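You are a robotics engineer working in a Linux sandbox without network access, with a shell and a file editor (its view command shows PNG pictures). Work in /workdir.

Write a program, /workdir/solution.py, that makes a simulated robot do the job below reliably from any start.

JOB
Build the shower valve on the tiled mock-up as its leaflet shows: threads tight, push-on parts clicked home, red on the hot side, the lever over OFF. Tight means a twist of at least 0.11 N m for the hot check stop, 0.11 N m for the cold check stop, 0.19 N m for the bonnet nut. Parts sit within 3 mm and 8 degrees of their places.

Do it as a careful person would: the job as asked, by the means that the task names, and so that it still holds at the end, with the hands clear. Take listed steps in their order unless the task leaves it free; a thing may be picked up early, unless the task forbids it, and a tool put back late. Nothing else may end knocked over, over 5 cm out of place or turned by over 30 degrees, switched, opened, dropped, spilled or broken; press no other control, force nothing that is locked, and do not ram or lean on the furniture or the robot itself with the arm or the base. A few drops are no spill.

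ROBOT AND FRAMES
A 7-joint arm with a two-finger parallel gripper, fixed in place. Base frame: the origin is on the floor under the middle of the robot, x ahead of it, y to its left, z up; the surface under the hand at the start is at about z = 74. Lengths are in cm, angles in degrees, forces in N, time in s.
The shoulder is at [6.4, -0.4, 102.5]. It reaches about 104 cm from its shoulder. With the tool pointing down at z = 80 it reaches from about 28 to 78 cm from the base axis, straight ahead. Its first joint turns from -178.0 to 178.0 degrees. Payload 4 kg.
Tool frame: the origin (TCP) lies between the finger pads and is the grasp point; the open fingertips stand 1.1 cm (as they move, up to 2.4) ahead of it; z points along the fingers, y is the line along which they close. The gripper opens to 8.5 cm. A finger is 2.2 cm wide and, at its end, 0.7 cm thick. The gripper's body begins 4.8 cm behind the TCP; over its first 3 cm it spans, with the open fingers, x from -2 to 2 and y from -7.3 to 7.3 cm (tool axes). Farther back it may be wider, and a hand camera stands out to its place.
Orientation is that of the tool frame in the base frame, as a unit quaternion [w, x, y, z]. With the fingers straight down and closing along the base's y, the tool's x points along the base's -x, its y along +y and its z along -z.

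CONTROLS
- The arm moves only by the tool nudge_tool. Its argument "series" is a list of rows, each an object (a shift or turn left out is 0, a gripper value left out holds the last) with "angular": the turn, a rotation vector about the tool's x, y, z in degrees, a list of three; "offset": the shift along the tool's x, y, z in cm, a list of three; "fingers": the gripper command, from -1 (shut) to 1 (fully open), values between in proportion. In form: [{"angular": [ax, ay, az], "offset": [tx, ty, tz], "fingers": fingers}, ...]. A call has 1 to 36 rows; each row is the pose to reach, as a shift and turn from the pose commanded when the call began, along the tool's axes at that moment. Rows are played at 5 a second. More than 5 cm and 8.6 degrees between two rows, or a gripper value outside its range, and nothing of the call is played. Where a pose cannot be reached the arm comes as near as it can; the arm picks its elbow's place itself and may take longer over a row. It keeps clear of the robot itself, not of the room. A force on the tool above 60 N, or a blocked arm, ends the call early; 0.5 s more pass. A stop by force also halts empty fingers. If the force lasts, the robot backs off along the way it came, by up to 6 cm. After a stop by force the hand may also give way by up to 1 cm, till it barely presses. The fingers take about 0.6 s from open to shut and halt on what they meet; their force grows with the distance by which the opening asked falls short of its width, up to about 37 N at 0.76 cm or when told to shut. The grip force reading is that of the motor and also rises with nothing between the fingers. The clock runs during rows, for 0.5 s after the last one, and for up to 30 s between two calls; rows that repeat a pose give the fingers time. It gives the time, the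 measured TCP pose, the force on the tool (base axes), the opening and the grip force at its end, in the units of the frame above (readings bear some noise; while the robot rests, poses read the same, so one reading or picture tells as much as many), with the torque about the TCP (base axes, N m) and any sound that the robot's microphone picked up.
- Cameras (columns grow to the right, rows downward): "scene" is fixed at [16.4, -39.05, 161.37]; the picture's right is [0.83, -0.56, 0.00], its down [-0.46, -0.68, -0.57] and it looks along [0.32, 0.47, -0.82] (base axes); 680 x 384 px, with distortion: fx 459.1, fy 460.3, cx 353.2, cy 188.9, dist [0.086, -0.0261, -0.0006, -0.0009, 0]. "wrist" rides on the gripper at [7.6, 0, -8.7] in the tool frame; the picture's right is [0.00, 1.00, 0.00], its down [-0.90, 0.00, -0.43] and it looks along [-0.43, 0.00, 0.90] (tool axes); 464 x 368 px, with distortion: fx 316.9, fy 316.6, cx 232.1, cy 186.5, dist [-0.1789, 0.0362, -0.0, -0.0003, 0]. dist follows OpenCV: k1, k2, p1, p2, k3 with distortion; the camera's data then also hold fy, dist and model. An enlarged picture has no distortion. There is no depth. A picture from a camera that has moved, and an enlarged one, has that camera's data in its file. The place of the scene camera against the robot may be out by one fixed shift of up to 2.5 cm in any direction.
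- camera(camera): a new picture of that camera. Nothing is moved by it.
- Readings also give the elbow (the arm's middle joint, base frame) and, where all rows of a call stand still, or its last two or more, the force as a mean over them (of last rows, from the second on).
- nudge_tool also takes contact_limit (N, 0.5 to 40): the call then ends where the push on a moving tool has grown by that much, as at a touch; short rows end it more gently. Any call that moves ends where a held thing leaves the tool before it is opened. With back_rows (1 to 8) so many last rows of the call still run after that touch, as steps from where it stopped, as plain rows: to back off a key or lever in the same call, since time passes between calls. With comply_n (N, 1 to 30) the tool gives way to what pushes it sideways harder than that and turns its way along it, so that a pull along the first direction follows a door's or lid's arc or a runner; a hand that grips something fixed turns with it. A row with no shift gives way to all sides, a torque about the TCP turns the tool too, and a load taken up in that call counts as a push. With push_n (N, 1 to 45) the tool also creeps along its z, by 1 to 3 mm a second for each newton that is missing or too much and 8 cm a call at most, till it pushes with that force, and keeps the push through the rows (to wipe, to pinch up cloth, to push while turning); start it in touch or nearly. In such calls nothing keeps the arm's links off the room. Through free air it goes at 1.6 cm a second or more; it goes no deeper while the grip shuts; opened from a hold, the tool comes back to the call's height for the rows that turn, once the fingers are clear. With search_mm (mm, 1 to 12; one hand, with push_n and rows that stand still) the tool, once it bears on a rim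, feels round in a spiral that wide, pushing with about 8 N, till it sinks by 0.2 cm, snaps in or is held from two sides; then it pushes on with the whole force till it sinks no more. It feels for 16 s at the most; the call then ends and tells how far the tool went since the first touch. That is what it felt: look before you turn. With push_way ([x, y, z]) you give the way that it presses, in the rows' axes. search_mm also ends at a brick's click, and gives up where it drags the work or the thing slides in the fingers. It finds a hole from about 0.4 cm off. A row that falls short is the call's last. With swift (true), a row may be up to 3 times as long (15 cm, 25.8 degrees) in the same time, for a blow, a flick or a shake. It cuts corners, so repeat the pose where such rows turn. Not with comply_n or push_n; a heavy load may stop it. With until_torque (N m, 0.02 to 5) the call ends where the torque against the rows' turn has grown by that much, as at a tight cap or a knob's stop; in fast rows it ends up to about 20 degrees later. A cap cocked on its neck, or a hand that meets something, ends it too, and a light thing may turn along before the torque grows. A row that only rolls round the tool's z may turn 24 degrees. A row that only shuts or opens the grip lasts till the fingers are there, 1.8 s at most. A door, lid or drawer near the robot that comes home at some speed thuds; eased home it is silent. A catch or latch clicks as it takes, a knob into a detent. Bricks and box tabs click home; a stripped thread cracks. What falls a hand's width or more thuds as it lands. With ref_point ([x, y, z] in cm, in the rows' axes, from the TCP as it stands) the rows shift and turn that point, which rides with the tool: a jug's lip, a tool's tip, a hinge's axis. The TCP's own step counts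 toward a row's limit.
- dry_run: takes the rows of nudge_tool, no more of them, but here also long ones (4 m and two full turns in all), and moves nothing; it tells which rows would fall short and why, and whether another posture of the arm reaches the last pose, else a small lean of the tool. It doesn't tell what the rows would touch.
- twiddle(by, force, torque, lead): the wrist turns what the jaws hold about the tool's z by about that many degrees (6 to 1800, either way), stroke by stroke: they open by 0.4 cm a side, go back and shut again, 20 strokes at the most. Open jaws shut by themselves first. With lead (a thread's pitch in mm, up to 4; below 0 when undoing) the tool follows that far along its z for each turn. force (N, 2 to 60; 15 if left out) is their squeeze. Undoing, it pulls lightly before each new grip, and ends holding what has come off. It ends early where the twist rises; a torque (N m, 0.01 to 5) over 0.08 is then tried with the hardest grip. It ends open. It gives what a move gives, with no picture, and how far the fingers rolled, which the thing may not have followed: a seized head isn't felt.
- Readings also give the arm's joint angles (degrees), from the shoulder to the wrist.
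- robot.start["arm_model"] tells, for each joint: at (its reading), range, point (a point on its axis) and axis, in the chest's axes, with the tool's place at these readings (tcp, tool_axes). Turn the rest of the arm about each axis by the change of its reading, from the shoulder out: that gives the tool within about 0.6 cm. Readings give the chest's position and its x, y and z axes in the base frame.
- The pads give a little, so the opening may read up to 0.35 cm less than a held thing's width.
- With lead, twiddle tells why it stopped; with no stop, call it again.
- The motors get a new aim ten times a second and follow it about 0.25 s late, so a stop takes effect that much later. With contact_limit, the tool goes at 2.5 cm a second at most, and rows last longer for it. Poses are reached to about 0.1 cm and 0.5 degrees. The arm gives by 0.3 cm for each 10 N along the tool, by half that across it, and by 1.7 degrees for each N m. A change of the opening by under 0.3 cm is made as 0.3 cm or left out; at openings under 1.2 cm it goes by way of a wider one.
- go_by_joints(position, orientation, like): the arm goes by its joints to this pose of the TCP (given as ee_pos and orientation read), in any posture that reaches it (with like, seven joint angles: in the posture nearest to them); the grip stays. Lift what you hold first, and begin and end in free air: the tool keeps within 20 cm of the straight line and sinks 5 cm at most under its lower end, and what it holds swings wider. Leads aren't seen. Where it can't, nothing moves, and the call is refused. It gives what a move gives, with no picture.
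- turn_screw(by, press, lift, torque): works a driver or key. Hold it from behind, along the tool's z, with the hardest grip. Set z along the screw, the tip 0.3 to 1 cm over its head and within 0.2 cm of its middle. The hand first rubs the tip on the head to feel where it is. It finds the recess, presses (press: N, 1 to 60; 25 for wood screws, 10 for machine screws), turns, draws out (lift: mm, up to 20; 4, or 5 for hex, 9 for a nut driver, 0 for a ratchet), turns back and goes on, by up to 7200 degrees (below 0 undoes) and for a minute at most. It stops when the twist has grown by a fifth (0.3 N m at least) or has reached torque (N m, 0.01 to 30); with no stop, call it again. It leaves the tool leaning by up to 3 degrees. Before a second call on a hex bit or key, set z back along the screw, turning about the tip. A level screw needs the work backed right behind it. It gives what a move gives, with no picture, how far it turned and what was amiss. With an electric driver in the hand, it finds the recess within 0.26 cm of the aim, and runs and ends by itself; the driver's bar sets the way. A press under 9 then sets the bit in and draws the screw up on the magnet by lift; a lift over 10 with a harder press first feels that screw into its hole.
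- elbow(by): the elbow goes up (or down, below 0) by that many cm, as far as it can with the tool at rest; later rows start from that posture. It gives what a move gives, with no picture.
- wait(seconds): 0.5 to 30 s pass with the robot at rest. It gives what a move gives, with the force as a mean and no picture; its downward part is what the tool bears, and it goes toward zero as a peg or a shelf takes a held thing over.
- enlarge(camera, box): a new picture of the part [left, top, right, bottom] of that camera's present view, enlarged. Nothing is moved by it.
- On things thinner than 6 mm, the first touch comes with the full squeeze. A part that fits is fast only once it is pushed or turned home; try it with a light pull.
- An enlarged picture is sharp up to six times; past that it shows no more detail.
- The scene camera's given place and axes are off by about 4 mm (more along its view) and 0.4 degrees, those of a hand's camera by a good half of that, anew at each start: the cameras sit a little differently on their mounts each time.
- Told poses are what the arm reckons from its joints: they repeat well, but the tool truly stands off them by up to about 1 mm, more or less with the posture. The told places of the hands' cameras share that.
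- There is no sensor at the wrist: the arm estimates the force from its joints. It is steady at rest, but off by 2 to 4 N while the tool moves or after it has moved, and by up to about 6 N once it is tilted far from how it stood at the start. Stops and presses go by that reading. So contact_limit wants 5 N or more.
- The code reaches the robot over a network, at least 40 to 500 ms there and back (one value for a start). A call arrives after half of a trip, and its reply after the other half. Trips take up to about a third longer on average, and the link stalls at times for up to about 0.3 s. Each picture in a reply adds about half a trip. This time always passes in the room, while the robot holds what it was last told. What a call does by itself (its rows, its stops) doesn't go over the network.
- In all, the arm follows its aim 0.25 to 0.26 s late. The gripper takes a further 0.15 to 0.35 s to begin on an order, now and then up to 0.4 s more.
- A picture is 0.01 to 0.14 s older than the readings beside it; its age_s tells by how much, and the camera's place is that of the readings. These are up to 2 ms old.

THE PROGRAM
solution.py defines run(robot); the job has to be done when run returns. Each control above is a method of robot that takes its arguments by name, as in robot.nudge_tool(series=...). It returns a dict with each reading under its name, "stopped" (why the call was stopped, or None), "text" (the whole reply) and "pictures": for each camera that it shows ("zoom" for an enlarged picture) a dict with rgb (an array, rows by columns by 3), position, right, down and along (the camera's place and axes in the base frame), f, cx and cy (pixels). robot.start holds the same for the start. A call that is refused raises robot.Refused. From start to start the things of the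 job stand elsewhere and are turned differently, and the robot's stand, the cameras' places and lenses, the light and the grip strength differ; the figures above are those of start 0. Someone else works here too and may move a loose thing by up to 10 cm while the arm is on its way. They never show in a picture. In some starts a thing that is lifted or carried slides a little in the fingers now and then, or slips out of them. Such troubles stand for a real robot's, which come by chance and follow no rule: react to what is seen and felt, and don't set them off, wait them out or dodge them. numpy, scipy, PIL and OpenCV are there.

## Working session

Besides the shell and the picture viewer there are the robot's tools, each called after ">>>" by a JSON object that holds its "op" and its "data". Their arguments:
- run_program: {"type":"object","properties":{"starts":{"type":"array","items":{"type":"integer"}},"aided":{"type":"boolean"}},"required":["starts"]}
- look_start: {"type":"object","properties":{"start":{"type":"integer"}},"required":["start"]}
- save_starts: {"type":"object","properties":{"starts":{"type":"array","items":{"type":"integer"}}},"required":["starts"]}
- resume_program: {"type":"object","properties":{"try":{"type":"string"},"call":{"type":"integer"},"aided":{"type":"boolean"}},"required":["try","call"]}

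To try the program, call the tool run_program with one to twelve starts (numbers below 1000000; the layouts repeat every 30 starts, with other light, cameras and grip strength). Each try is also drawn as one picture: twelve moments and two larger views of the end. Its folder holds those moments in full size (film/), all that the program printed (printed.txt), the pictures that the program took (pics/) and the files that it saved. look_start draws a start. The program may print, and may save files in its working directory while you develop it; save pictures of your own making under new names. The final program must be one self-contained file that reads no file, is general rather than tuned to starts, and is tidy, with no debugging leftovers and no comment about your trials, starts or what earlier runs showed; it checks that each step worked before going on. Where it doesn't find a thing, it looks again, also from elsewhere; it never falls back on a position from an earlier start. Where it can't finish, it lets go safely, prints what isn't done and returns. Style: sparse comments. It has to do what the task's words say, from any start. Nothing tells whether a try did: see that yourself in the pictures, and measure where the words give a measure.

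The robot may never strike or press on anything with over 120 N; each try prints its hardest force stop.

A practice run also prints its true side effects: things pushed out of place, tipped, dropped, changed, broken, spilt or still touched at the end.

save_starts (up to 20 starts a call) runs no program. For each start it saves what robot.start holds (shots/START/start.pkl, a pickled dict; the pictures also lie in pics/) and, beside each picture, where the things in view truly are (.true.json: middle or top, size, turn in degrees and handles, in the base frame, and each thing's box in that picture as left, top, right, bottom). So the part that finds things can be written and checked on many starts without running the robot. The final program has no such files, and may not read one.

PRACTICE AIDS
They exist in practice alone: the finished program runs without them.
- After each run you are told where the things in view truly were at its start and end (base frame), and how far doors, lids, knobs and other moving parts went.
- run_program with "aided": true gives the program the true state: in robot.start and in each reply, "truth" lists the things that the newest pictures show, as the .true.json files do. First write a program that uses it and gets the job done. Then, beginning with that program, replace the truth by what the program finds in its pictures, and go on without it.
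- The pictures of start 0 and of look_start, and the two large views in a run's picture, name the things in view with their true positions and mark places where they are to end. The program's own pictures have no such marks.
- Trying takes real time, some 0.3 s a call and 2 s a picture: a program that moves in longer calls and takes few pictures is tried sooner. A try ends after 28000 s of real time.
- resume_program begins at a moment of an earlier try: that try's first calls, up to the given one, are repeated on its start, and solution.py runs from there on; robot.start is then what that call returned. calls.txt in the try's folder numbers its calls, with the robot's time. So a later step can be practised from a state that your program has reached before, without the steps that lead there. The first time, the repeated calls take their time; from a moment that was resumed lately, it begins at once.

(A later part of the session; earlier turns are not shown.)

```bash
cd /workdir && cat src/f_job.py
```

```text
# ---------------------------------------------------------------- the job

SEARCH_ORDER = [PLATE, CARTRIDGE, NUT, RING, HOT_STOP, COLD_STOP, CAP, LEVER, SLEEVE, SPLINE]
# Where the camera looks, in the mock-up's axes; for the labels also from how far, and the hand's roll and tilt.
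LABEL_VIEWS = [(0, 0, 26, 90, 0), (1, 9, 15, 90, 0), (1, -9, 15, 90, 0), (-4, -14, 36, 0, 20),
               (0, 0, 24, 0, 0), (-4, 14, 36, 0, 20), (1, 9, 15, -90, 0), (1, -9, 15, -90, 0)]
SURVEY = [(8, -30), (-22, -30), (-22, -2), (-20, 26), (10, 26), (8, -3)]
WIDER_SURVEY = [(-8, 34), (-8, 10), (-32, 12), (-32, -16), (-8, -18), (-8, -46), (20, -40), (16, -14), (18, 14), (22, 36)]
GOOD = 0.33  # the score of a fit
FAINT, SURE = 0.2, 0.44  # its soundness


class Job:
    def __init__(self, robot):
        self.robot, self.arm = robot, Arm(robot)
        self.reach = self.arm.reach
        self.site = None
        self.checked, self.missed, self.failed = [], [], []

    def go(self, p, R, margin=2.0):
        held = self.arm.load and self.arm.load.kind
        self.arm.travel(p, R, self.site.blocks(held), margin)

    def open_to(self, width):
        """Sets the empty fingers, after rising as far as their sweep needs."""
        arm = self.arm
        if abs(arm.width - width) > 0.3:
            sweep = np.vstack([hand_balls(w) for w in np.linspace(arm.width, width, 7)])
            arm.rise(arm.p[2] + lift_needed(moved(sweep, arm.p, arm.R), self.site.blocks(), 0.4))
            arm.fingers(width)

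    def view_from(self, pose, target=None, size=None):
        self.open_to(8.5)
        self.go(*pose)
        return self.arm.look(self.site, target, size)

    def close_view(self, part, along=None):
        span = part.kind.span
        return self.view_from(vantage(self.reach, self.site, part.middle, max(20, 1.7 * span), along), part.middle, span + 5)

    def overview(self, target):
        pose = camera_pose(target, 42, self.site.yaw, LENS_TILT)
        if strain(self.reach, *pose, hand_balls(8.5), self.site.blocks(), 3) > 2:
            pose = vantage(self.reach, self.site, target, 38)
        return self.view_from(pose)

    # -------- finding things

    def find_mockup(self):
        arm, scene = self.arm, View(self.robot.start["pictures"]["scene"])
        arm.rise(103)
        score, middle, yaw = spot_mockup(scene)
        aims = [middle] * int(score > 0.5) + [at_height(self.reach.shoulder + 58 * heading(a), TILE) for a in (0, -45, 45)]
        for aim in aims:
            try:
                arm.travel(*camera_pose(aim, 34, self.reach.azimuth(aim) + 90, 0), Site(aim, 0).mockup)
                score, middle, yaw = spot_mockup(arm.look(None))
                if score > 0.6:
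                    return self.calibrate(middle, yaw)
            except Trouble as trouble:
                print(f"looking for the mock-up: {trouble}")
        raise GiveUp("the mock-up was not found")

    def calibrate(self, middle, yaw):
        arm, self.site = self.arm, Site(middle, yaw)
        TAG[0] = "calib"  # DBG
        views = [self.view_from(camera_pose(self.site.at(u, v, TILE), distance, yaw + roll, tilt))
                 for u, v, distance, roll, tilt in LABEL_VIEWS]
        middle, yaw, arm.shift, arm.error = fit_mockup(views, middle, yaw)
        pickle.dump((middle, yaw, arm.shift, arm.error), open("mock.pkl", "wb"))  # DBG
        self.site = Site(middle, yaw)
        spots = np.array([self.site.at(u, v, TILE) for u in (-6, 6) for v in (-6, -3, 3, 6)])
        self.site.tile = np.median([sample(view.log, view.project(spots)) for view in views[3:6]], axis=(0, 1))

    def candidates(self, view, kind, rests, levels):
        found = [part for level in levels for rest in rests
                 for part in sightings(view, kind, rest, level, self.site.open_at(level, kind))]
        return [part for part in found if not self.ruled_out(part, view)]

    def all_candidates(self, view, kind, levels):
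        found = self.candidates(view, kind, kind.rests, levels)
        if kind is PLATE and all(part.score < 1.5 * GOOD for part in found):
            found += leaning_plates(view)
        return found

    def ruled_out(self, part, view):
        """Whether that place has been looked at already, or another part is known and still seen there."""
        def close(other):
            return np.linalg.norm(other.middle - part.middle) < np.clip(0.7 * (other.kind.radius + part.kind.radius), 1.6, 2.5)

        others = [other for other in self.site.loose.values() if other.kind not in (part.kind, PLATE) and close(other)]
        return any(map(close, self.checked)) or any(
            match_resting([view], other, 0.3, 1).score > 0.6 * min(part.score, 1.3 * GOOD) for other in others)

    def survey(self):
        """Looks over the bench for the leaflet and the parts, and closer at those that are not plain to see."""
        site, unsure = self.site, []
        TAG[0] = "survey"  # DBG
        views = [self.overview(site.at(u, v)) for u, v in SURVEY]
        site.leaflet = find_leaflet(views, site.middle, site.yaw)

        def best_place(kind):
            found = [part for view in views for part in self.candidates(view, kind, kind.rests[:1], [BENCH])]
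            return max(found, default=None, key=lambda part: part.score * sum(
                other.score ** 2 for other in found if np.linalg.norm(other.middle - part.middle) < 1))

        for kind in SEARCH_ORDER:
            part = best_place(kind)
            log_part("survey", kind, part)  # DBG
            if part and (part.score > 1.5 * GOOD or part.evidence > 12):
                site.loose[kind] = part
            else:
                unsure.append(kind)
        site.loose.update((kind, part) for kind in unsure if (part := best_place(kind)))
        for kind in unsure:
            try:
                self.locate(kind, site.middle)
            except (GiveUp, Trouble) as trouble:
                print(f"survey: {trouble}")

    def inspect(self, guess):
        """Two close looks at where the part should be; gives it as it lies there, or None."""
        kind, level = guess.kind, min(self.site.levels(), key=lambda z: abs(z - guess.hull[:, 2].min()))
        TAG[0] = "inspect " + kind.name  # DBG
        views = [self.close_view(guess)]

        def turned(part, rests, step):
            return [match_resting(views, kind.resting(rest, part.middle, yaw, level), 1.0, 1)
                    for rest in rests for yaw in range(0, 360, step if rest[0] % 180 or kind.keyed else 360)]

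        found = self.all_candidates(views[0], kind, [level]) + [match_resting(views, guess, 0.6)]
        if level > BENCH or guess.leans:
            found.append(match_free(views, guess, 1, 30))
        part = likeliest(found)
        log_part("first", kind, part, found)  # DBG
        if part.score > 0.6 * GOOD and (kind.span < 8 or part.score < 1.5 * GOOD and kind is not PLATE):
            found += turned(part, kind.rests, 45 if kind.span < 8 else 30)
            part = likeliest(found)
        if part.score < 0.8 * GOOD:
            return None
        views.append(self.close_view(part, part.axis))
        found = [other for other in found if np.linalg.norm(other.middle - part.middle) < 2 and other.score > 0.4 * part.score]
        found = [match_resting(views, other, 0.6, 1) for other in distinct(found)]
        part = likeliest(found)
        if level > BENCH or part.leans or part.score < 1.5 * GOOD:
            found += turned(part, [(tip, 0) for tip in (30, 60, 120, 150) if kind.span < 8], 60)
            leaning = likeliest(match_free(views, other, 2.5, 30) for other in distinct(found)[:3])
            found.append(leaning)  # DBG
            if part.leans or leaning.evidence > 1.15 * part.evidence + 2 and np.abs(leaning.hull - part.hull)[:, 2].max() > 0.4:
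                part = leaning
        log_part("inspect", kind, part, found)  # DBG
        print("DBG soundness", round(soundness(views, part), 2))
        plain = part.score > GOOD * (1.2 if part.leans else 1) or part.evidence > 25
        return replace(part, views=tuple(views)) if plain and part.hull[:, 2].min() > BENCH - 0.8 else None

    def misses(self, part):
        return sum(other.kind is part.kind and np.linalg.norm(other.middle - part.middle) < 3 for other in self.missed)

    def belief(self, part):
        """How far a fit is believed; each failed try at taking it there counts against it."""
        return soundness(part.views, part) - 0.06 * self.misses(part)

    def locate(self, kind, near):
        """Finds the part: where it was last, then round about there, then all over the bench."""
        site, self.checked = self.site, []
        last = site.loose.get(kind)
        part = last and self.inspect(last)
        expected = part and np.linalg.norm(part.middle - last.middle) < 2 and self.misses(part) < 2
        if not (expected or part and self.belief(part) > SURE):
            site.loose.pop(kind, None)
            near = at_height(last.middle if last else near, BENCH)
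            aims = [near]
            for places in (SURVEY, WIDER_SURVEY):
                aims += sorted((site.at(u, v) for u, v in places), key=lambda p: np.linalg.norm(p - near))
            part = self.search(kind, aims, [part] if part else [])
        site.loose[kind] = part
        return part

    def search(self, kind, aims, fits):
        """Looks at one place after another; the longer that goes on, the less plain a fit has to be."""
        for count, aim in enumerate(aims):
            try:
                TAG[0] = "search " + kind.name  # DBG
                view = self.overview(aim)
                found = self.all_candidates(view, kind, self.site.levels())
                TAG[0] = "zoom " + kind.name  # DBG
                found = [match_resting([self.arm.look(self.site, guess.middle, kind.span + 5)], guess, 0.6)
                         for guess in distinct(found)[:4] if guess.score > 0.7 * GOOD]
                for guess in distinct(found):
                    log_part("sight", kind, guess)  # DBG
                    if guess.score > 0.9 * GOOD and not self.ruled_out(guess, view):
                        part = self.inspect(guess)
                        if part and self.belief(part) > SURE:
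                            return part
                        fits += [part] if part else []
                        self.checked.append(part or guess)
            except Trouble as trouble:
                print(f"looking for the {kind.name}: {trouble}")
                self.back_off()
            if any(self.belief(part) > SURE - 0.01 * count for part in fits):
                break
        if not any(self.belief(part) > FAINT for part in fits):
            raise GiveUp(f"the {kind.name} was not found")
        return max(fits, key=self.belief)

    # -------- moving parts

    def pick(self, part):
        """Takes the part; tells how it is to be set down first, if it cannot go straight to its seat."""
        arm, kind = self.arm, part.kind
        self.missed.append(part)
        grasp, rest = plan_move(self.reach, self.site, part, self.failed)
        self.failed.append(grasp)
        print("DBG grasp", rest, grasp.p.round(2), np.round(hand_angles(grasp.R)), round(grasp.width, 2), grasp.held.middle.round(2))
        tips = moved(hand_balls(grasp.opening), grasp.p, grasp.R)[:12, 2].min()
        back = grasp.away * (part.hull[:, 2].max() + 1.2 - tips) / grasp.away[2]
        self.open_to(grasp.opening)
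        self.go(grasp.p + back, grasp.R, margin=1.0)
        TAG[0] = "hover " + kind.name  # DBG
        view = arm.look(self.site, part.middle, kind.span + 3)
        seen = match_resting([view, *part.views], part, 0.3)
        there, nearby = match_resting([view], seen, 0.05, 0), match_resting([view], seen, 1.5)
        log_part("hover", kind, seen, [there, nearby, nearby, replace(nearby, evidence=99)])  # DBG
        moved_on = np.linalg.norm(nearby.middle - seen.middle) > 0.4 and nearby.score > max(there.score + 0.15, GOOD)
        if moved_on or there.score < 0.5 * GOOD + 0.15 * part.score:
            raise Trouble("it is not where it was")
        swing = turn(UP, bearing(seen.axis) - bearing(part.axis) if part.slanted else 0)
        p, R, part = seen.middle + swing @ (grasp.p - part.middle), swing @ grasp.R, seen
        arm.settle(p + back, R)
        if arm.touch(p, step=0.5):
            raise Trouble("the fingers met something on their way down")
        arm.settle(p, R)
        arm.fingers(0)
        if arm.width < 0.5 or rest != AS_HELD and abs(arm.width - grasp.width + 0.05) > 0.35:
            raise Trouble(f"the jaws closed to {arm.width:.1f} cm")
        arm.load, arm.held_width, arm.sounds = grasp.held, arm.width, ""
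        if kind.keyed and rest != AS_HELD:
            spin = angle_about(grasp.held.axis, grasp.held.R[:, 0], part.into(p, R).R[:, 0])
            arm.load = grasp.held.shifted(0, grasp.held.axis * spin)
        del self.site.loose[kind]
        self.missed, self.failed = [], []
        out = self.site.way_out(part)
        print("DBG out", out.round(2))
        caught = out.any() and arm.line(arm.p + out + UP * 0.2, step=0.5, contact_limit=30)
        if caught or arm.line(arm.p + UP * 2.5, step=0.8, contact_limit=30):
            self.let_go()
            raise Trouble("it does not lift")
        return rest

    def see_load(self):
        """Measures how the part sits in the fingers; tells whether it has shifted there."""
        arm, held = self.arm, self.arm.load
        TAG[0] = "held " + held.kind.name  # DBG
        view = arm.look(self.site, held.out_of(arm.p, arm.R).middle, held.kind.span + 3.5)
        part, jaws = held.out_of(*view.tool), view.tool[1][:, 1]
        across = unit(np.cross(jaws, part.middle - view.origin))
        frame, spin = np.array([across, jaws, np.cross(across, jaws)]), [part.axis * 10] * held.kind.keyed
        still = match([view], part, frame * [[0.3], [0.1], [0.08]], [jaws * 3])
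        slid = match([view], part, frame * [[1.2], [0.1], [1.2]], [jaws * 3] + spin, starts=4)
        turned = match([view], part, frame * [[1.8], [0.1], [1.5]], [jaws * 35] + spin, starts=5)
        log_held(held, view, still.into(*view.tool), slid.into(*view.tool), turned.into(*view.tool))  # DBG
        seen = slid if beats(slid, still) or np.linalg.norm(still.middle - part.middle) > 0.25 else still
        seen = turned if beats(turned, seen) else seen
        if seen.score > 0.8 * GOOD or seen.evidence > still.evidence + 10:
            arm.load = seen.into(*view.tool)
        return np.abs(arm.load.hull - held.hull).max() > 0.35

    def foot(self):
        return self.arm.load.out_of(*self.arm.measured()).p

    def lower(self, goal, lift):
        """Brings the held part over the goal and lowers it from there till it touches."""
        p, R = hand_for(self.arm.load, goal)
        self.arm.settle(p + UP * lift, R)
        self.arm.touch(p - UP * 0.25, step=0.3)

    def let_go(self):
        arm = self.arm
        part = self.site.loose[arm.load.kind] = arm.load.out_of(*arm.measured())
        arm.release(arm.held_width + 0.9)
        return part

    def goal(self, rest):
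        arm = self.arm
        spots = self.site.free_spots(self.reach, arm.load.kind, arm.p)
        goals = (setting(self.reach, self.site, arm.load, arm.held_width, rest, spots, slack)[1] for slack in (0, 0.35, 0.7))
        return next((goal for goal in goals if goal), None)

    def set_down(self, rest):
        """Puts the held part on the bench: in this rest if the hand allows it, else in another or just as it is held."""
        arm, kind = self.arm, self.arm.load.kind
        for _ in range(3):
            goal = rest != AS_HELD and (self.goal(rest) or self.goal(UPRIGHT) or self.goal(kind.lying))
            if not goal:
                spot = self.site.free_spots(self.reach, kind, arm.p)[0]
                goal = arm.load.out_of(spot + UP * arm.balls()[:, 2].max(), hand_axes(self.reach.azimuth(spot)))
            p, R = hand_for(arm.load, goal)
            self.go(p + UP * 2, R, margin=1.5)
            if rest == AS_HELD or not self.see_load():
                break
        self.lower(goal, 2)
        self.let_go()
        arm.line(arm.p + UP * (kind.height + 1), step=1.5)

    def bring_over_seat(self, lift):
        """Gives the goal that the part then hangs over; None if it has to be taken anew for that."""
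        arm, site, held = self.arm, self.site, self.arm.load
        for _ in range(3):
            goal = self.goal(None)
            if goal is None:
                break
            p, R = hand_for(arm.load, goal)
            p, (u, v) = p + UP * lift, site.place(arm.p)
            beside = p + heading(site.yaw) * math.copysign(8, u)
            if PLATE not in site.built and max(abs(u), abs(v)) > TILE_HALF and held.kind.span < 4:
                if strain(self.reach, beside, R, arm.balls(), site.blocks()) < 2:
                    self.go(beside, R, margin=1.5)
            self.go(p, R, margin=0.9)
            if not self.see_load():
                break
            if arm.load.axis @ held.axis < 0.994 and held.kind is not PLATE:
                return None
        return goal

    def set_in(self):
        """Sets the held part on its seat and lets go; False, with the part still held, if it does not go in."""
        arm, site, kind = self.arm, self.site, self.arm.load.kind
        entry, clear = TILE + kind.entry, site.top + 1.0
        goal = self.bring_over_seat(clear - entry)
        if goal is None:
            return False
        self.lower(goal, clear - entry)
        print("DBG short", (self.foot() - goal.p).round(2), arm.sounds)
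        if self.foot()[2] > entry + 0.3:
            still, down = [{"offset": [0, 0, 0]}] * 3, (-arm.R[2]).tolist()
            arm.call("nudge_tool", series=still, push_n=14, search_mm=4, push_way=down)
            print("DBG searched", (self.foot() - goal.p).round(2), arm.sounds)
        off = self.foot() - goal.p
        if off[2] < 0.3 and np.linalg.norm(off[:2]) < 0.4 or "snap" in arm.sounds:
            self.let_go()
            return True
        arm.rise(arm.p[2] + clear - self.foot()[2])
        return False

    # -------- making parts fast

    def stand_over(self, kind, opening, tips):
        """The upright hand's pose over the seated part, with its fingertips at this height when at this opening."""
        site = self.site
        p = at_height(site.seat(kind, 0).p, tips + fingertip(opening))
        blocks, now = np.vstack([site.blocks(kind), *site.built[kind].blocks(1)]), hand_angles(self.arm.R)[0]
        yaw = min(now + np.arange(-180, 180, 15),
                  key=lambda a: abs(a - now) / 200 + strain(self.reach, p, hand_axes(a), hand_balls(opening), blocks))
        return p, hand_axes(yaw)

    def hover(self, p, R, opening):
        arm, p = self.arm, at_height(p, self.site.top + 3.2)
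        arm.rise(p[2])
        self.go(p, R, margin=0.5)
        if abs(arm.width - opening) > 0.3:
            arm.fingers(opening)
        arm.settle(p, R)

    def screw(self, kind, by, torque):
        """Turns the seated part; tells whether the twist rose to the torque."""
        arm, width = self.arm, kind.grips[0][2]
        p, R = self.stand_over(kind, width, TILE + kind.entry + kind.floor + 0.3)
        if np.linalg.norm(rotvec(R @ arm.R.T)) > 6 or np.linalg.norm(arm.p - p) > 1.5:
            self.hover(p, R, width + 1.2)
            if arm.touch(p, step=0.5):
                raise Trouble("the fingers met something on their way down")
        arm.settle(p, R)
        for _ in range(3):
            reply = arm.call("twiddle", by=by, lead=math.copysign(1.5, by), torque=torque)
            print("DBG twiddle", round(p[2] - arm.p[2], 2), reply["stopped"], reply["text"].splitlines()[-1][:200])
            if reply["stopped"] or by < 0:
                break
        if arm.width < width + 0.4:
            arm.fingers(width + 0.9)
        arm.rise(self.site.top + 3.2)
        return "rose to the torque" in str(reply["stopped"])

    def press(self, kind, forces):
        """Feels for the seated part with the fingertips and bears on it; gives the height of its foot over the tile."""
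        arm, (opening, height) = self.arm, kind.press
        p, R = self.stand_over(kind, opening, TILE + kind.entry + height + 0.6)
        self.hover(p, R, opening)
        above = TILE + height + fingertip(arm.width)
        arm.touch(at_height(p, above + kind.home - 0.7), step=0.3)
        foot = arm.measured()[0][2] - above
        print("DBG touch", round(foot, 2))
        if forces and kind.home - 0.4 < foot < kind.entry + 0.45:
            foot = arm.push(forces) - above
            print("DBG foot", round(foot, 2))
        arm.rise(self.site.top + 3.2)
        return foot

    def fasten(self, kind):
        """Screws or presses the seated part home and checks that it is there."""
        arm, site = self.arm, self.site
        site.built[kind] = site.seat(kind, kind.entry)
        del site.loose[kind]
        if kind.keyed:
            arm.rise(site.top + 3.2)
            TAG[0] = "twist " + kind.name  # DBG
            seen = match_resting([self.close_view(site.built[kind])], site.built[kind], 0.6)
            log_part("twist", kind, seen)  # DBG
            if seen.score > GOOD and site.twist(seen) > 3.5:
                raise Trouble(f"it is turned by {site.twist(seen):.0f} degrees")
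        tight = not kind.torque or self.screw(kind, 1500, kind.torque)
        foot = self.press(kind, () if kind.torque else (15, 25, 35, 45, 54) if kind.clicks else (10, 20))
        home = -0.4 < foot - kind.home < 0.25
        if kind.torque and not (tight and home):
            if foot < kind.entry + 0.4:
                self.screw(kind, -1200, 2 * kind.torque)
            raise Trouble("it did not come tight at its place")
        if not home or kind.clicks and "snap" not in arm.sounds:
            raise Trouble("it did not go home")
        site.built[kind] = site.seat(kind, kind.home)

    def back_off(self):
        arm = self.arm
        arm.p, arm.R = arm.measured()
        try:
            if arm.load is None and arm.reply["grip_force"] > 5 and arm.width > 0.5:
                arm.fingers(arm.width + 1)
            if self.reach.room(arm.p + 4 * UP, arm.R) > 0:
                arm.rise(arm.p[2] + 4)
        except Trouble as trouble:
            print(f"backing off: {trouble}")

    def install(self, kind):
        arm, site, near, tries_on_seat = self.arm, self.site, self.site.middle, 0
        for _ in range(14):
            try:
                if arm.load is not None:
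                    self.set_down(UPRIGHT)
                part = self.locate(kind, near)
                if tries_on_seat > 1 or not site.seats(part):
                    rest, tries_on_seat = self.pick(part), 0
                    if rest or not self.set_in():
                        self.set_down(rest or UPRIGHT)
                        continue
                tries_on_seat += 1
                return self.fasten(kind)
            except Trouble as trouble:
                print(f"{kind.name}: {trouble}")
                near = arm.measured()[0]
                if kind in site.built:
                    site.loose[kind] = site.built.pop(kind)
                self.back_off()
        raise GiveUp(f"the {kind.name} would not go in")

    def withdraw(self):
        """Puts down what is still held and takes the hand away from the work."""
        arm = self.arm
        for _ in range(2):
            try:
                if arm.load is not None:
                    self.set_down(UPRIGHT)
                if self.site:
                    p = self.site.at(-18, 0, 104)
                    self.go(p, hand_axes(self.reach.azimuth(p)))
                return
            except Trouble as trouble:
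                print(f"withdrawing: {trouble}")
                self.back_off()


def run(robot):
    robot = Spy(robot)  # DBG
    job, to_do = Job(robot), list(STEPS)
    try:
        job.find_mockup()
        job.survey()
        while to_do:
            print("DBG ==", to_do[0].name, job.arm.reply["time_s"])
            job.install(to_do[0])
            to_do.pop(0)
    except Exception as reason:
        import traceback; print("DBG", traceback.format_exc())  # DBG
        print(f"Stopped: {reason}. Not done: {', '.join(kind.name for kind in to_do)}.")
    else:
        print("The valve is built.")
    job.withdraw()
```

```bash
cd /workdir && cat src/d_arm.py
```

```text
# ---------------------------------------------------------------- the arm

GIVE_UP, GIVE_OUT = 0.03, 0.013  # cm for each N


def hand_balls(width):
    """Balls (x, y, z, radius) in the tool frame that stand for the hand; the first twelve are the fingertips."""
    tip, half = fingertip(width), width / 2
    ends = [(x, s * (half + y), tip, 0) for s in (1, -1) for x in (-1.1, 0, 1.1) for y in (0, 0.75)]
    outline = [(0.8, half + 0.4, tip - 1.2, 0.3), (0.7, half + 1.0, tip - 1.4, 0.4), (0.7, half + 1.1, tip - 2.4, 0.5),
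               (0.7, half + 1.2, tip - 3.5, 0.7), (1.0, half + 1.5, tip - 5, 1.0), (1.0, 3.9 + 0.28 * width, -5.2, 1.0),
               (0.8, 5.4 + 0.1 * width, -7.2, 1.1), (0.8, 5.0, -9.5, 1.4)]
    links = [(sx * x, sy * y, z, r) for x, y, z, r in outline for sx in (1, -1) for sy in (1, -1)]
    body = [(0, y, -6.8, 2) for y in (-2, 0, 2)] + [(0, 0, z, 4) for z in (-10, -13)]
    wrist = [(0, 0, z, 4.8) for z in (-17, -22, -27, -32)]
    fittings = [(8.3, 0, -10.4, 2), (5.5, 0, -12, 1.3), (6, 2.5, -16.5, 2.5), (6, -2.5, -16.5, 2.5), (-4.3, 0, -11, 2.2)]
    return np.array(ends + links + body + wrist + fittings, float)


def moved(balls, p, R):
    return np.column_stack([balls[:, :3] @ R.T + p, balls[:, 3]])


def block(middle, yaw, half_u, half_v, radius, top):
    """Something in the way, as a rounded box that stands on the bench."""
    return [middle[0], middle[1], *heading(yaw)[:2], half_u, half_v, radius, top]


def plan_gaps(points, blocks):
    x, y, c, s, half_u, half_v, radius, _ = blocks.T
    dx, dy = points[..., 0, None] - x, points[..., 1, None] - y
    u, v = abs(dx * c + dy * s) - half_u, abs(dy * c - dx * s) - half_v
    return np.hypot(np.maximum(u, 0), np.maximum(v, 0)) + np.minimum(np.maximum(u, v), 0) - radius


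def clearances(balls, blocks):
    """The least gap to each block."""
    side, over = plan_gaps(balls, blocks), balls[:, 2, None] - blocks[:, 7]
    gaps = np.hypot(np.maximum(side, 0), np.maximum(over, 0)) + np.minimum(np.maximum(side, over), 0)
    return (gaps - balls[:, 3, None]).min(0)


def lift_needed(balls, blocks, margin):
    """How far the balls have to rise to keep this margin to everything."""
    side, room = np.maximum(plan_gaps(balls, blocks), 0), balls[:, 3, None] + margin
    tops = np.where(side < room, blocks[:, 7] + np.sqrt(np.maximum(room ** 2 - side ** 2, 0)), 0)
    return (np.maximum(tops.max(1), BENCH + room[:, 0]) - balls[:, 2]).max()


class Arm:
    def __init__(self, robot):
        self.robot, self.reply = robot, robot.start
        self.reach = Reach(robot.start)
        self.p, self.R = self.measured()
        self.shift, self.error = np.zeros(3), np.zeros(6)
        self.load = None
        self.held_width = 0.0
        self.sounds = ""
        self.lens = View(robot.start["pictures"]["wrist"])

    @property
    def width(self):
        return min(max(self.reply["gripper_width"], 0), 8.5)

    def measured(self):
        w, *xyz = self.reply["orientation"]
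        return np.array(self.reply["ee_pos"]), Rotation.from_quat([*xyz, w]).as_matrix()

    def call(self, name, **arguments):
        try:
            self.reply = getattr(self.robot, name)(**arguments)
        except self.robot.Refused as refusal:
            raise Trouble(f"{name} was refused: {refusal}") from refusal
        self.sounds += " ".join(line for line in self.reply["text"].splitlines() if line.startswith("heard"))
        log_call(self, name, arguments)  # DBG
        if self.reply["stopped"] or name == "twiddle" or "push_n" in arguments or "out of reach" in self.reply["text"]:
            self.p, self.R = self.measured()
        if self.load is not None and ("left the tool" in str(self.reply["stopped"]) or self.width < self.held_width - 0.7):
            self.load = None
            raise Dropped("the part slipped out of the fingers")
        return self.reply

    def play(self, poses, may_fall_short=False, **options):
        """Runs through the poses; tells whether a touch that was asked for ended it."""
        while poses:
            count = min(len(poses), 36)
            turns = [rotvec(self.R.T @ R) for _, R in poses[:count]]
            count = next((i + 1 for i, w in enumerate(turns) if np.linalg.norm(w) > 150), count)
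            rows = [{"offset": (self.R.T @ (p - self.p)).tolist(), "angular": w.tolist()}
                    for (p, _), w in zip(poses[:count], turns)]
            before = self.p, self.R
            self.p, self.R = poses[count - 1]
            try:
                reply = self.call("nudge_tool", series=rows, **options)
            except Trouble as trouble:
                if not isinstance(trouble, Dropped):
                    self.p, self.R = before
                raise
            if reply["stopped"]:
                if "contact_limit" in options and "as much as was asked" in reply["stopped"]:
                    return True
                if "left the tool" in reply["stopped"]:
                    return self.line(*poses[-1], step=1, **options)
                raise Trouble(reply["stopped"])
            if np.linalg.norm(self.measured()[0] - poses[count - 1][0]) > 0.4:
                self.p, self.R = self.measured()
                if "out of reach" in reply["text"] and np.linalg.norm(self.p - poses[count - 1][0]) > 1 and not may_fall_short:
                    raise Trouble("the arm fell short of its aim")
            poses = poses[count:]
        return False

    def line(self, p, R=None, step=2.5, rest=0, **options):
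        R = self.R if R is None else R
        w = rotvec(R @ self.R.T)
        count = max(1, math.ceil(max(np.linalg.norm(p - self.p) / step, np.linalg.norm(w) / 7)))
        poses = [(self.p + s * (p - self.p), turn(w, s) @ self.R) for s in np.arange(1, count + 1) / count]
        return self.play(poses + poses[-1:] * rest, **options)

    def touch(self, p, step=0.4):
        """Feels its way toward p; tells whether something stopped it. The force reading jumps, so a stop has to repeat."""
        last = None
        for _ in range(6):
            if not self.line(p, step=step, contact_limit=7) or np.linalg.norm(self.p - p) < 0.15:
                return False
            if last is not None and np.linalg.norm(self.p - last) < 0.15:
                break
            last = self.p
        return True

    def push(self, forces):
        """Bears down with each force in turn till something snaps; gives the height reached.

        The arm gives upward and outward under the load, and the rows take that back.
        """
        outward, upward, last = self.R.T @ heading(self.reach.azimuth(self.p)) * GIVE_OUT, self.R[2] * GIVE_UP, 0
        for force in forces:
            if last and "snap" in self.sounds:
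                break
            options = {"push_n": force, "push_way": (-self.R[2]).tolist()} if force <= 45 else {}
            shift = (outward if options else outward + upward) * (last - force)
            self.call("nudge_tool", series=[{"offset": (shift * s).tolist()} for s in (0.6, 1, 1, 1, 1)], **options)
            last = force
            print("DBG push", force, self.reply["ee_pos"], self.reply["contact_force"], self.sounds)
        z = self.measured()[0][2]
        self.call("nudge_tool", series=[{"offset": ((outward + upward) * last * s).tolist()} for s in (0.5, 1)])
        self.p, self.R = self.measured()
        return z

    def rise(self, z):
        """Straight up; after a push the arm first has to give back what it gave."""
        for _ in range(2):
            if self.p[2] < z - 0.1:
                self.line(at_height(self.p, z), step=1.2)

    def settle(self, p, R):
        """Goes to a pose close by and takes out what the arm misses it by."""
        self.line(p, R, step=1, rest=1)
        for _ in range(2):
            self.p, self.R = self.measured()
            if np.linalg.norm((self.p - p)[:2]) < 0.05 and np.linalg.norm(rotvec(self.R.T @ R)) < 0.4:
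                break
            self.line(p, R, rest=1)

    def fingers(self, width):
        self.call("nudge_tool", series=[{"fingers": float(np.clip(width / 4.25 - 1, -1, 1))}])

    def release(self, width):
        self.load = None
        self.fingers(width)

    def balls(self):
        hand = hand_balls(self.width)
        return hand if self.load is None else np.vstack([hand, np.pad(self.load.skin, ((0, 0), (0, 1)))])

    def ways(self, goal):
        """Ways from here to the goal, the plainest first: round the shoulder, by the joints, drawn in between the ends."""
        reach, here, wrist = self.reach, (self.p, self.R), self.reply["joint angles"][6]
        ends = np.array([[reach.azimuth(p), reach.radius(p), p[2], *hand_angles(R)] for p, R in (here, goal)])
        ends[:, 3] = wrap(ends[:, 3] - ends[:, 0])
        ends[0, 3] += 360 * round((wrist - ends[0, 3]) / 360)
        span = abs(ends[1] - ends[0])
        steps = np.linspace(*ends, 2 + int(max(np.linalg.norm(goal[0] - here[0]) / 2, (span[0] + span[3:].sum()) / 7)))
        if self.load is not None:
            steps[1:-1, 2] = ends[:, 2].min()
        yield [(at_height(reach.shoulder + radius * heading(azimuth), z), hand_axes(azimuth + roll, tilt, bank))
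               for azimuth, radius, z, roll, tilt, bank in steps]
        first, last = reach.joints(*here), reach.joints(*goal)
        first[6] += 360 * round((wrist - first[6]) / 360)
        drawn_in = [[np.array([q[0], lift, 0, elbow, 0, 180 - lift - elbow, np.clip(q[6], -120, 120)]) for q in (first, last)]
                    for lift, elbow in ((40, 90), (25, 100), (20, 85), (40, 60), (10, 85))]
        for between in [[]] + drawn_in:
            postures = [q for a, b in itertools.pairwise([first, *between, last])
                        for q in np.linspace(a, b, 2 + int(abs(b - a) @ (0.6, 0.6, 0, 0.5, 0.15, 0.2, 0.15)))[1:]]
            yield [here] + [reach.pose(q) for q in postures]

    def raised(self, poses, blocks, margin):
        """The way lifted over what stands in it; None if that is out of reach."""
        balls, index = self.balls(), np.arange(len(poses))
        heights = np.array([p[2] + max(lift_needed(moved(balls, p, R), blocks, margin), 0) for p, R in poses])
        heights = (heights - 1.5 * np.maximum(abs(index - index[:, None]) - 2, 0)).max(1)
        poses = [(at_height(p, z), R) for (p, R), z in zip(poses, heights)]
        return poses if min(self.reach.room(*pose) for pose in poses) > min(self.reach.room(self.p, self.R), 0) - 3 else None

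    def travel(self, p, R, blocks, margin=2.0):
        self.untangle()
        here, goal = (self.p, self.R), (p, R)
        poses = next(filter(None, (self.raised(way, blocks, gap) for gap in (margin, 0.5) for way in self.ways(goal))), None)
        if poses is None:
            raise Trouble("there is no way there")
        poses.append(goal)
        poses = resampled([here] + poses, 3 if self.load is None else 1.8) + [goal]
        turned = np.cumsum([0] + [np.linalg.norm(rotvec(b[1] @ a[1].T)) for a, b in zip(poses, poses[1:])])
        legs = turned * math.ceil(turned[-1] / 100) // (turned[-1] + 1)
        for leg in np.unique(legs):
            self.play([pose for pose, own in zip(poses, legs) if own == leg])
            if abs(self.reply["joint angles"][2]) > 22:
                self.call("elbow", by=30)

    def untangle(self):
        """Where the shoulder or the wrist has flipped, brings the arm back, high up, to the posture that plans count on."""
        reach, joints = self.reach, self.reply["joint angles"]
        if joints[5] > 0 and abs(reach.joints(self.p, self.R)[0] - joints[0]) < 90:
            return
        azimuth = reach.azimuth(self.p)
        p, R = at_height(reach.shoulder + 45 * heading(azimuth), 106), hand_axes(azimuth)
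        unwound = self.R @ turn(UP, math.copysign(25, joints[6]))
        for pose in ((self.p + 6 * UP, unwound), (p, unwound)):
            self.line(*pose, may_fall_short=True)
        x, y, z, w = Rotation.from_matrix(R).as_quat()
        self.call("go_by_joints", position=p.tolist(), orientation=[w, x, y, z], like=reach.joints(p, R).tolist())
        self.p, self.R = self.measured()

    def look(self, site, p=None, size=None):
        """A picture of the hand camera: all of it, or enlarged to show this size round a point."""
        if p is None:
            picture = self.robot.camera(camera="wrist")["pictures"]["wrist"]
        else:
            self.lens.origin, self.lens.axes = self.p + self.R @ LENS, self.R @ LENS_AXES
            half = self.lens.size * np.clip(size / self.lens.pixel(p) / self.lens.size[1], 1 / 6, 1) / 2
            middle = np.clip(self.lens.project(p), half, self.lens.size - half)
            box = np.r_[middle - half, middle + half].round().astype(int).tolist()
            picture = self.robot.enlarge(camera="wrist", box=box)["pictures"]["zoom"]
        view = View(picture).mount(self.shift, self.error)
        view.reading, view.opening, view.site = self.measured()[0], self.width, site
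        log_view(self, view, picture)  # DBG
        return view


def resampled(poses, step):
    """The same way in even steps that a row may take."""
    turns = [rotvec(b[1] @ a[1].T) for a, b in zip(poses, poses[1:])]
    lengths = [max(np.linalg.norm(b[0] - a[0]) / step, np.linalg.norm(w) / 7.5, 1e-6)
               for a, b, w in zip(poses, poses[1:], turns)]
    marks = np.r_[0, np.cumsum(lengths)]
    rows = []
    for mark in np.linspace(0, marks[-1], math.ceil(marks[-1]) + 1)[1:]:
        i = min(np.searchsorted(marks, mark) - 1, len(turns) - 1)
        share = (mark - marks[i]) / lengths[i]
        rows.append((poses[i][0] + share * (poses[i + 1][0] - poses[i][0]), turn(turns[i], share) @ poses[i][1]))
    return rows


def camera_pose(target, distance, yaw, tilt):
    """The hand's pose from which the camera looks straight at the target."""
    R = hand_axes(yaw, tilt)
    return target - R @ (LENS + LENS_AXES[:, 2] * distance), R
```

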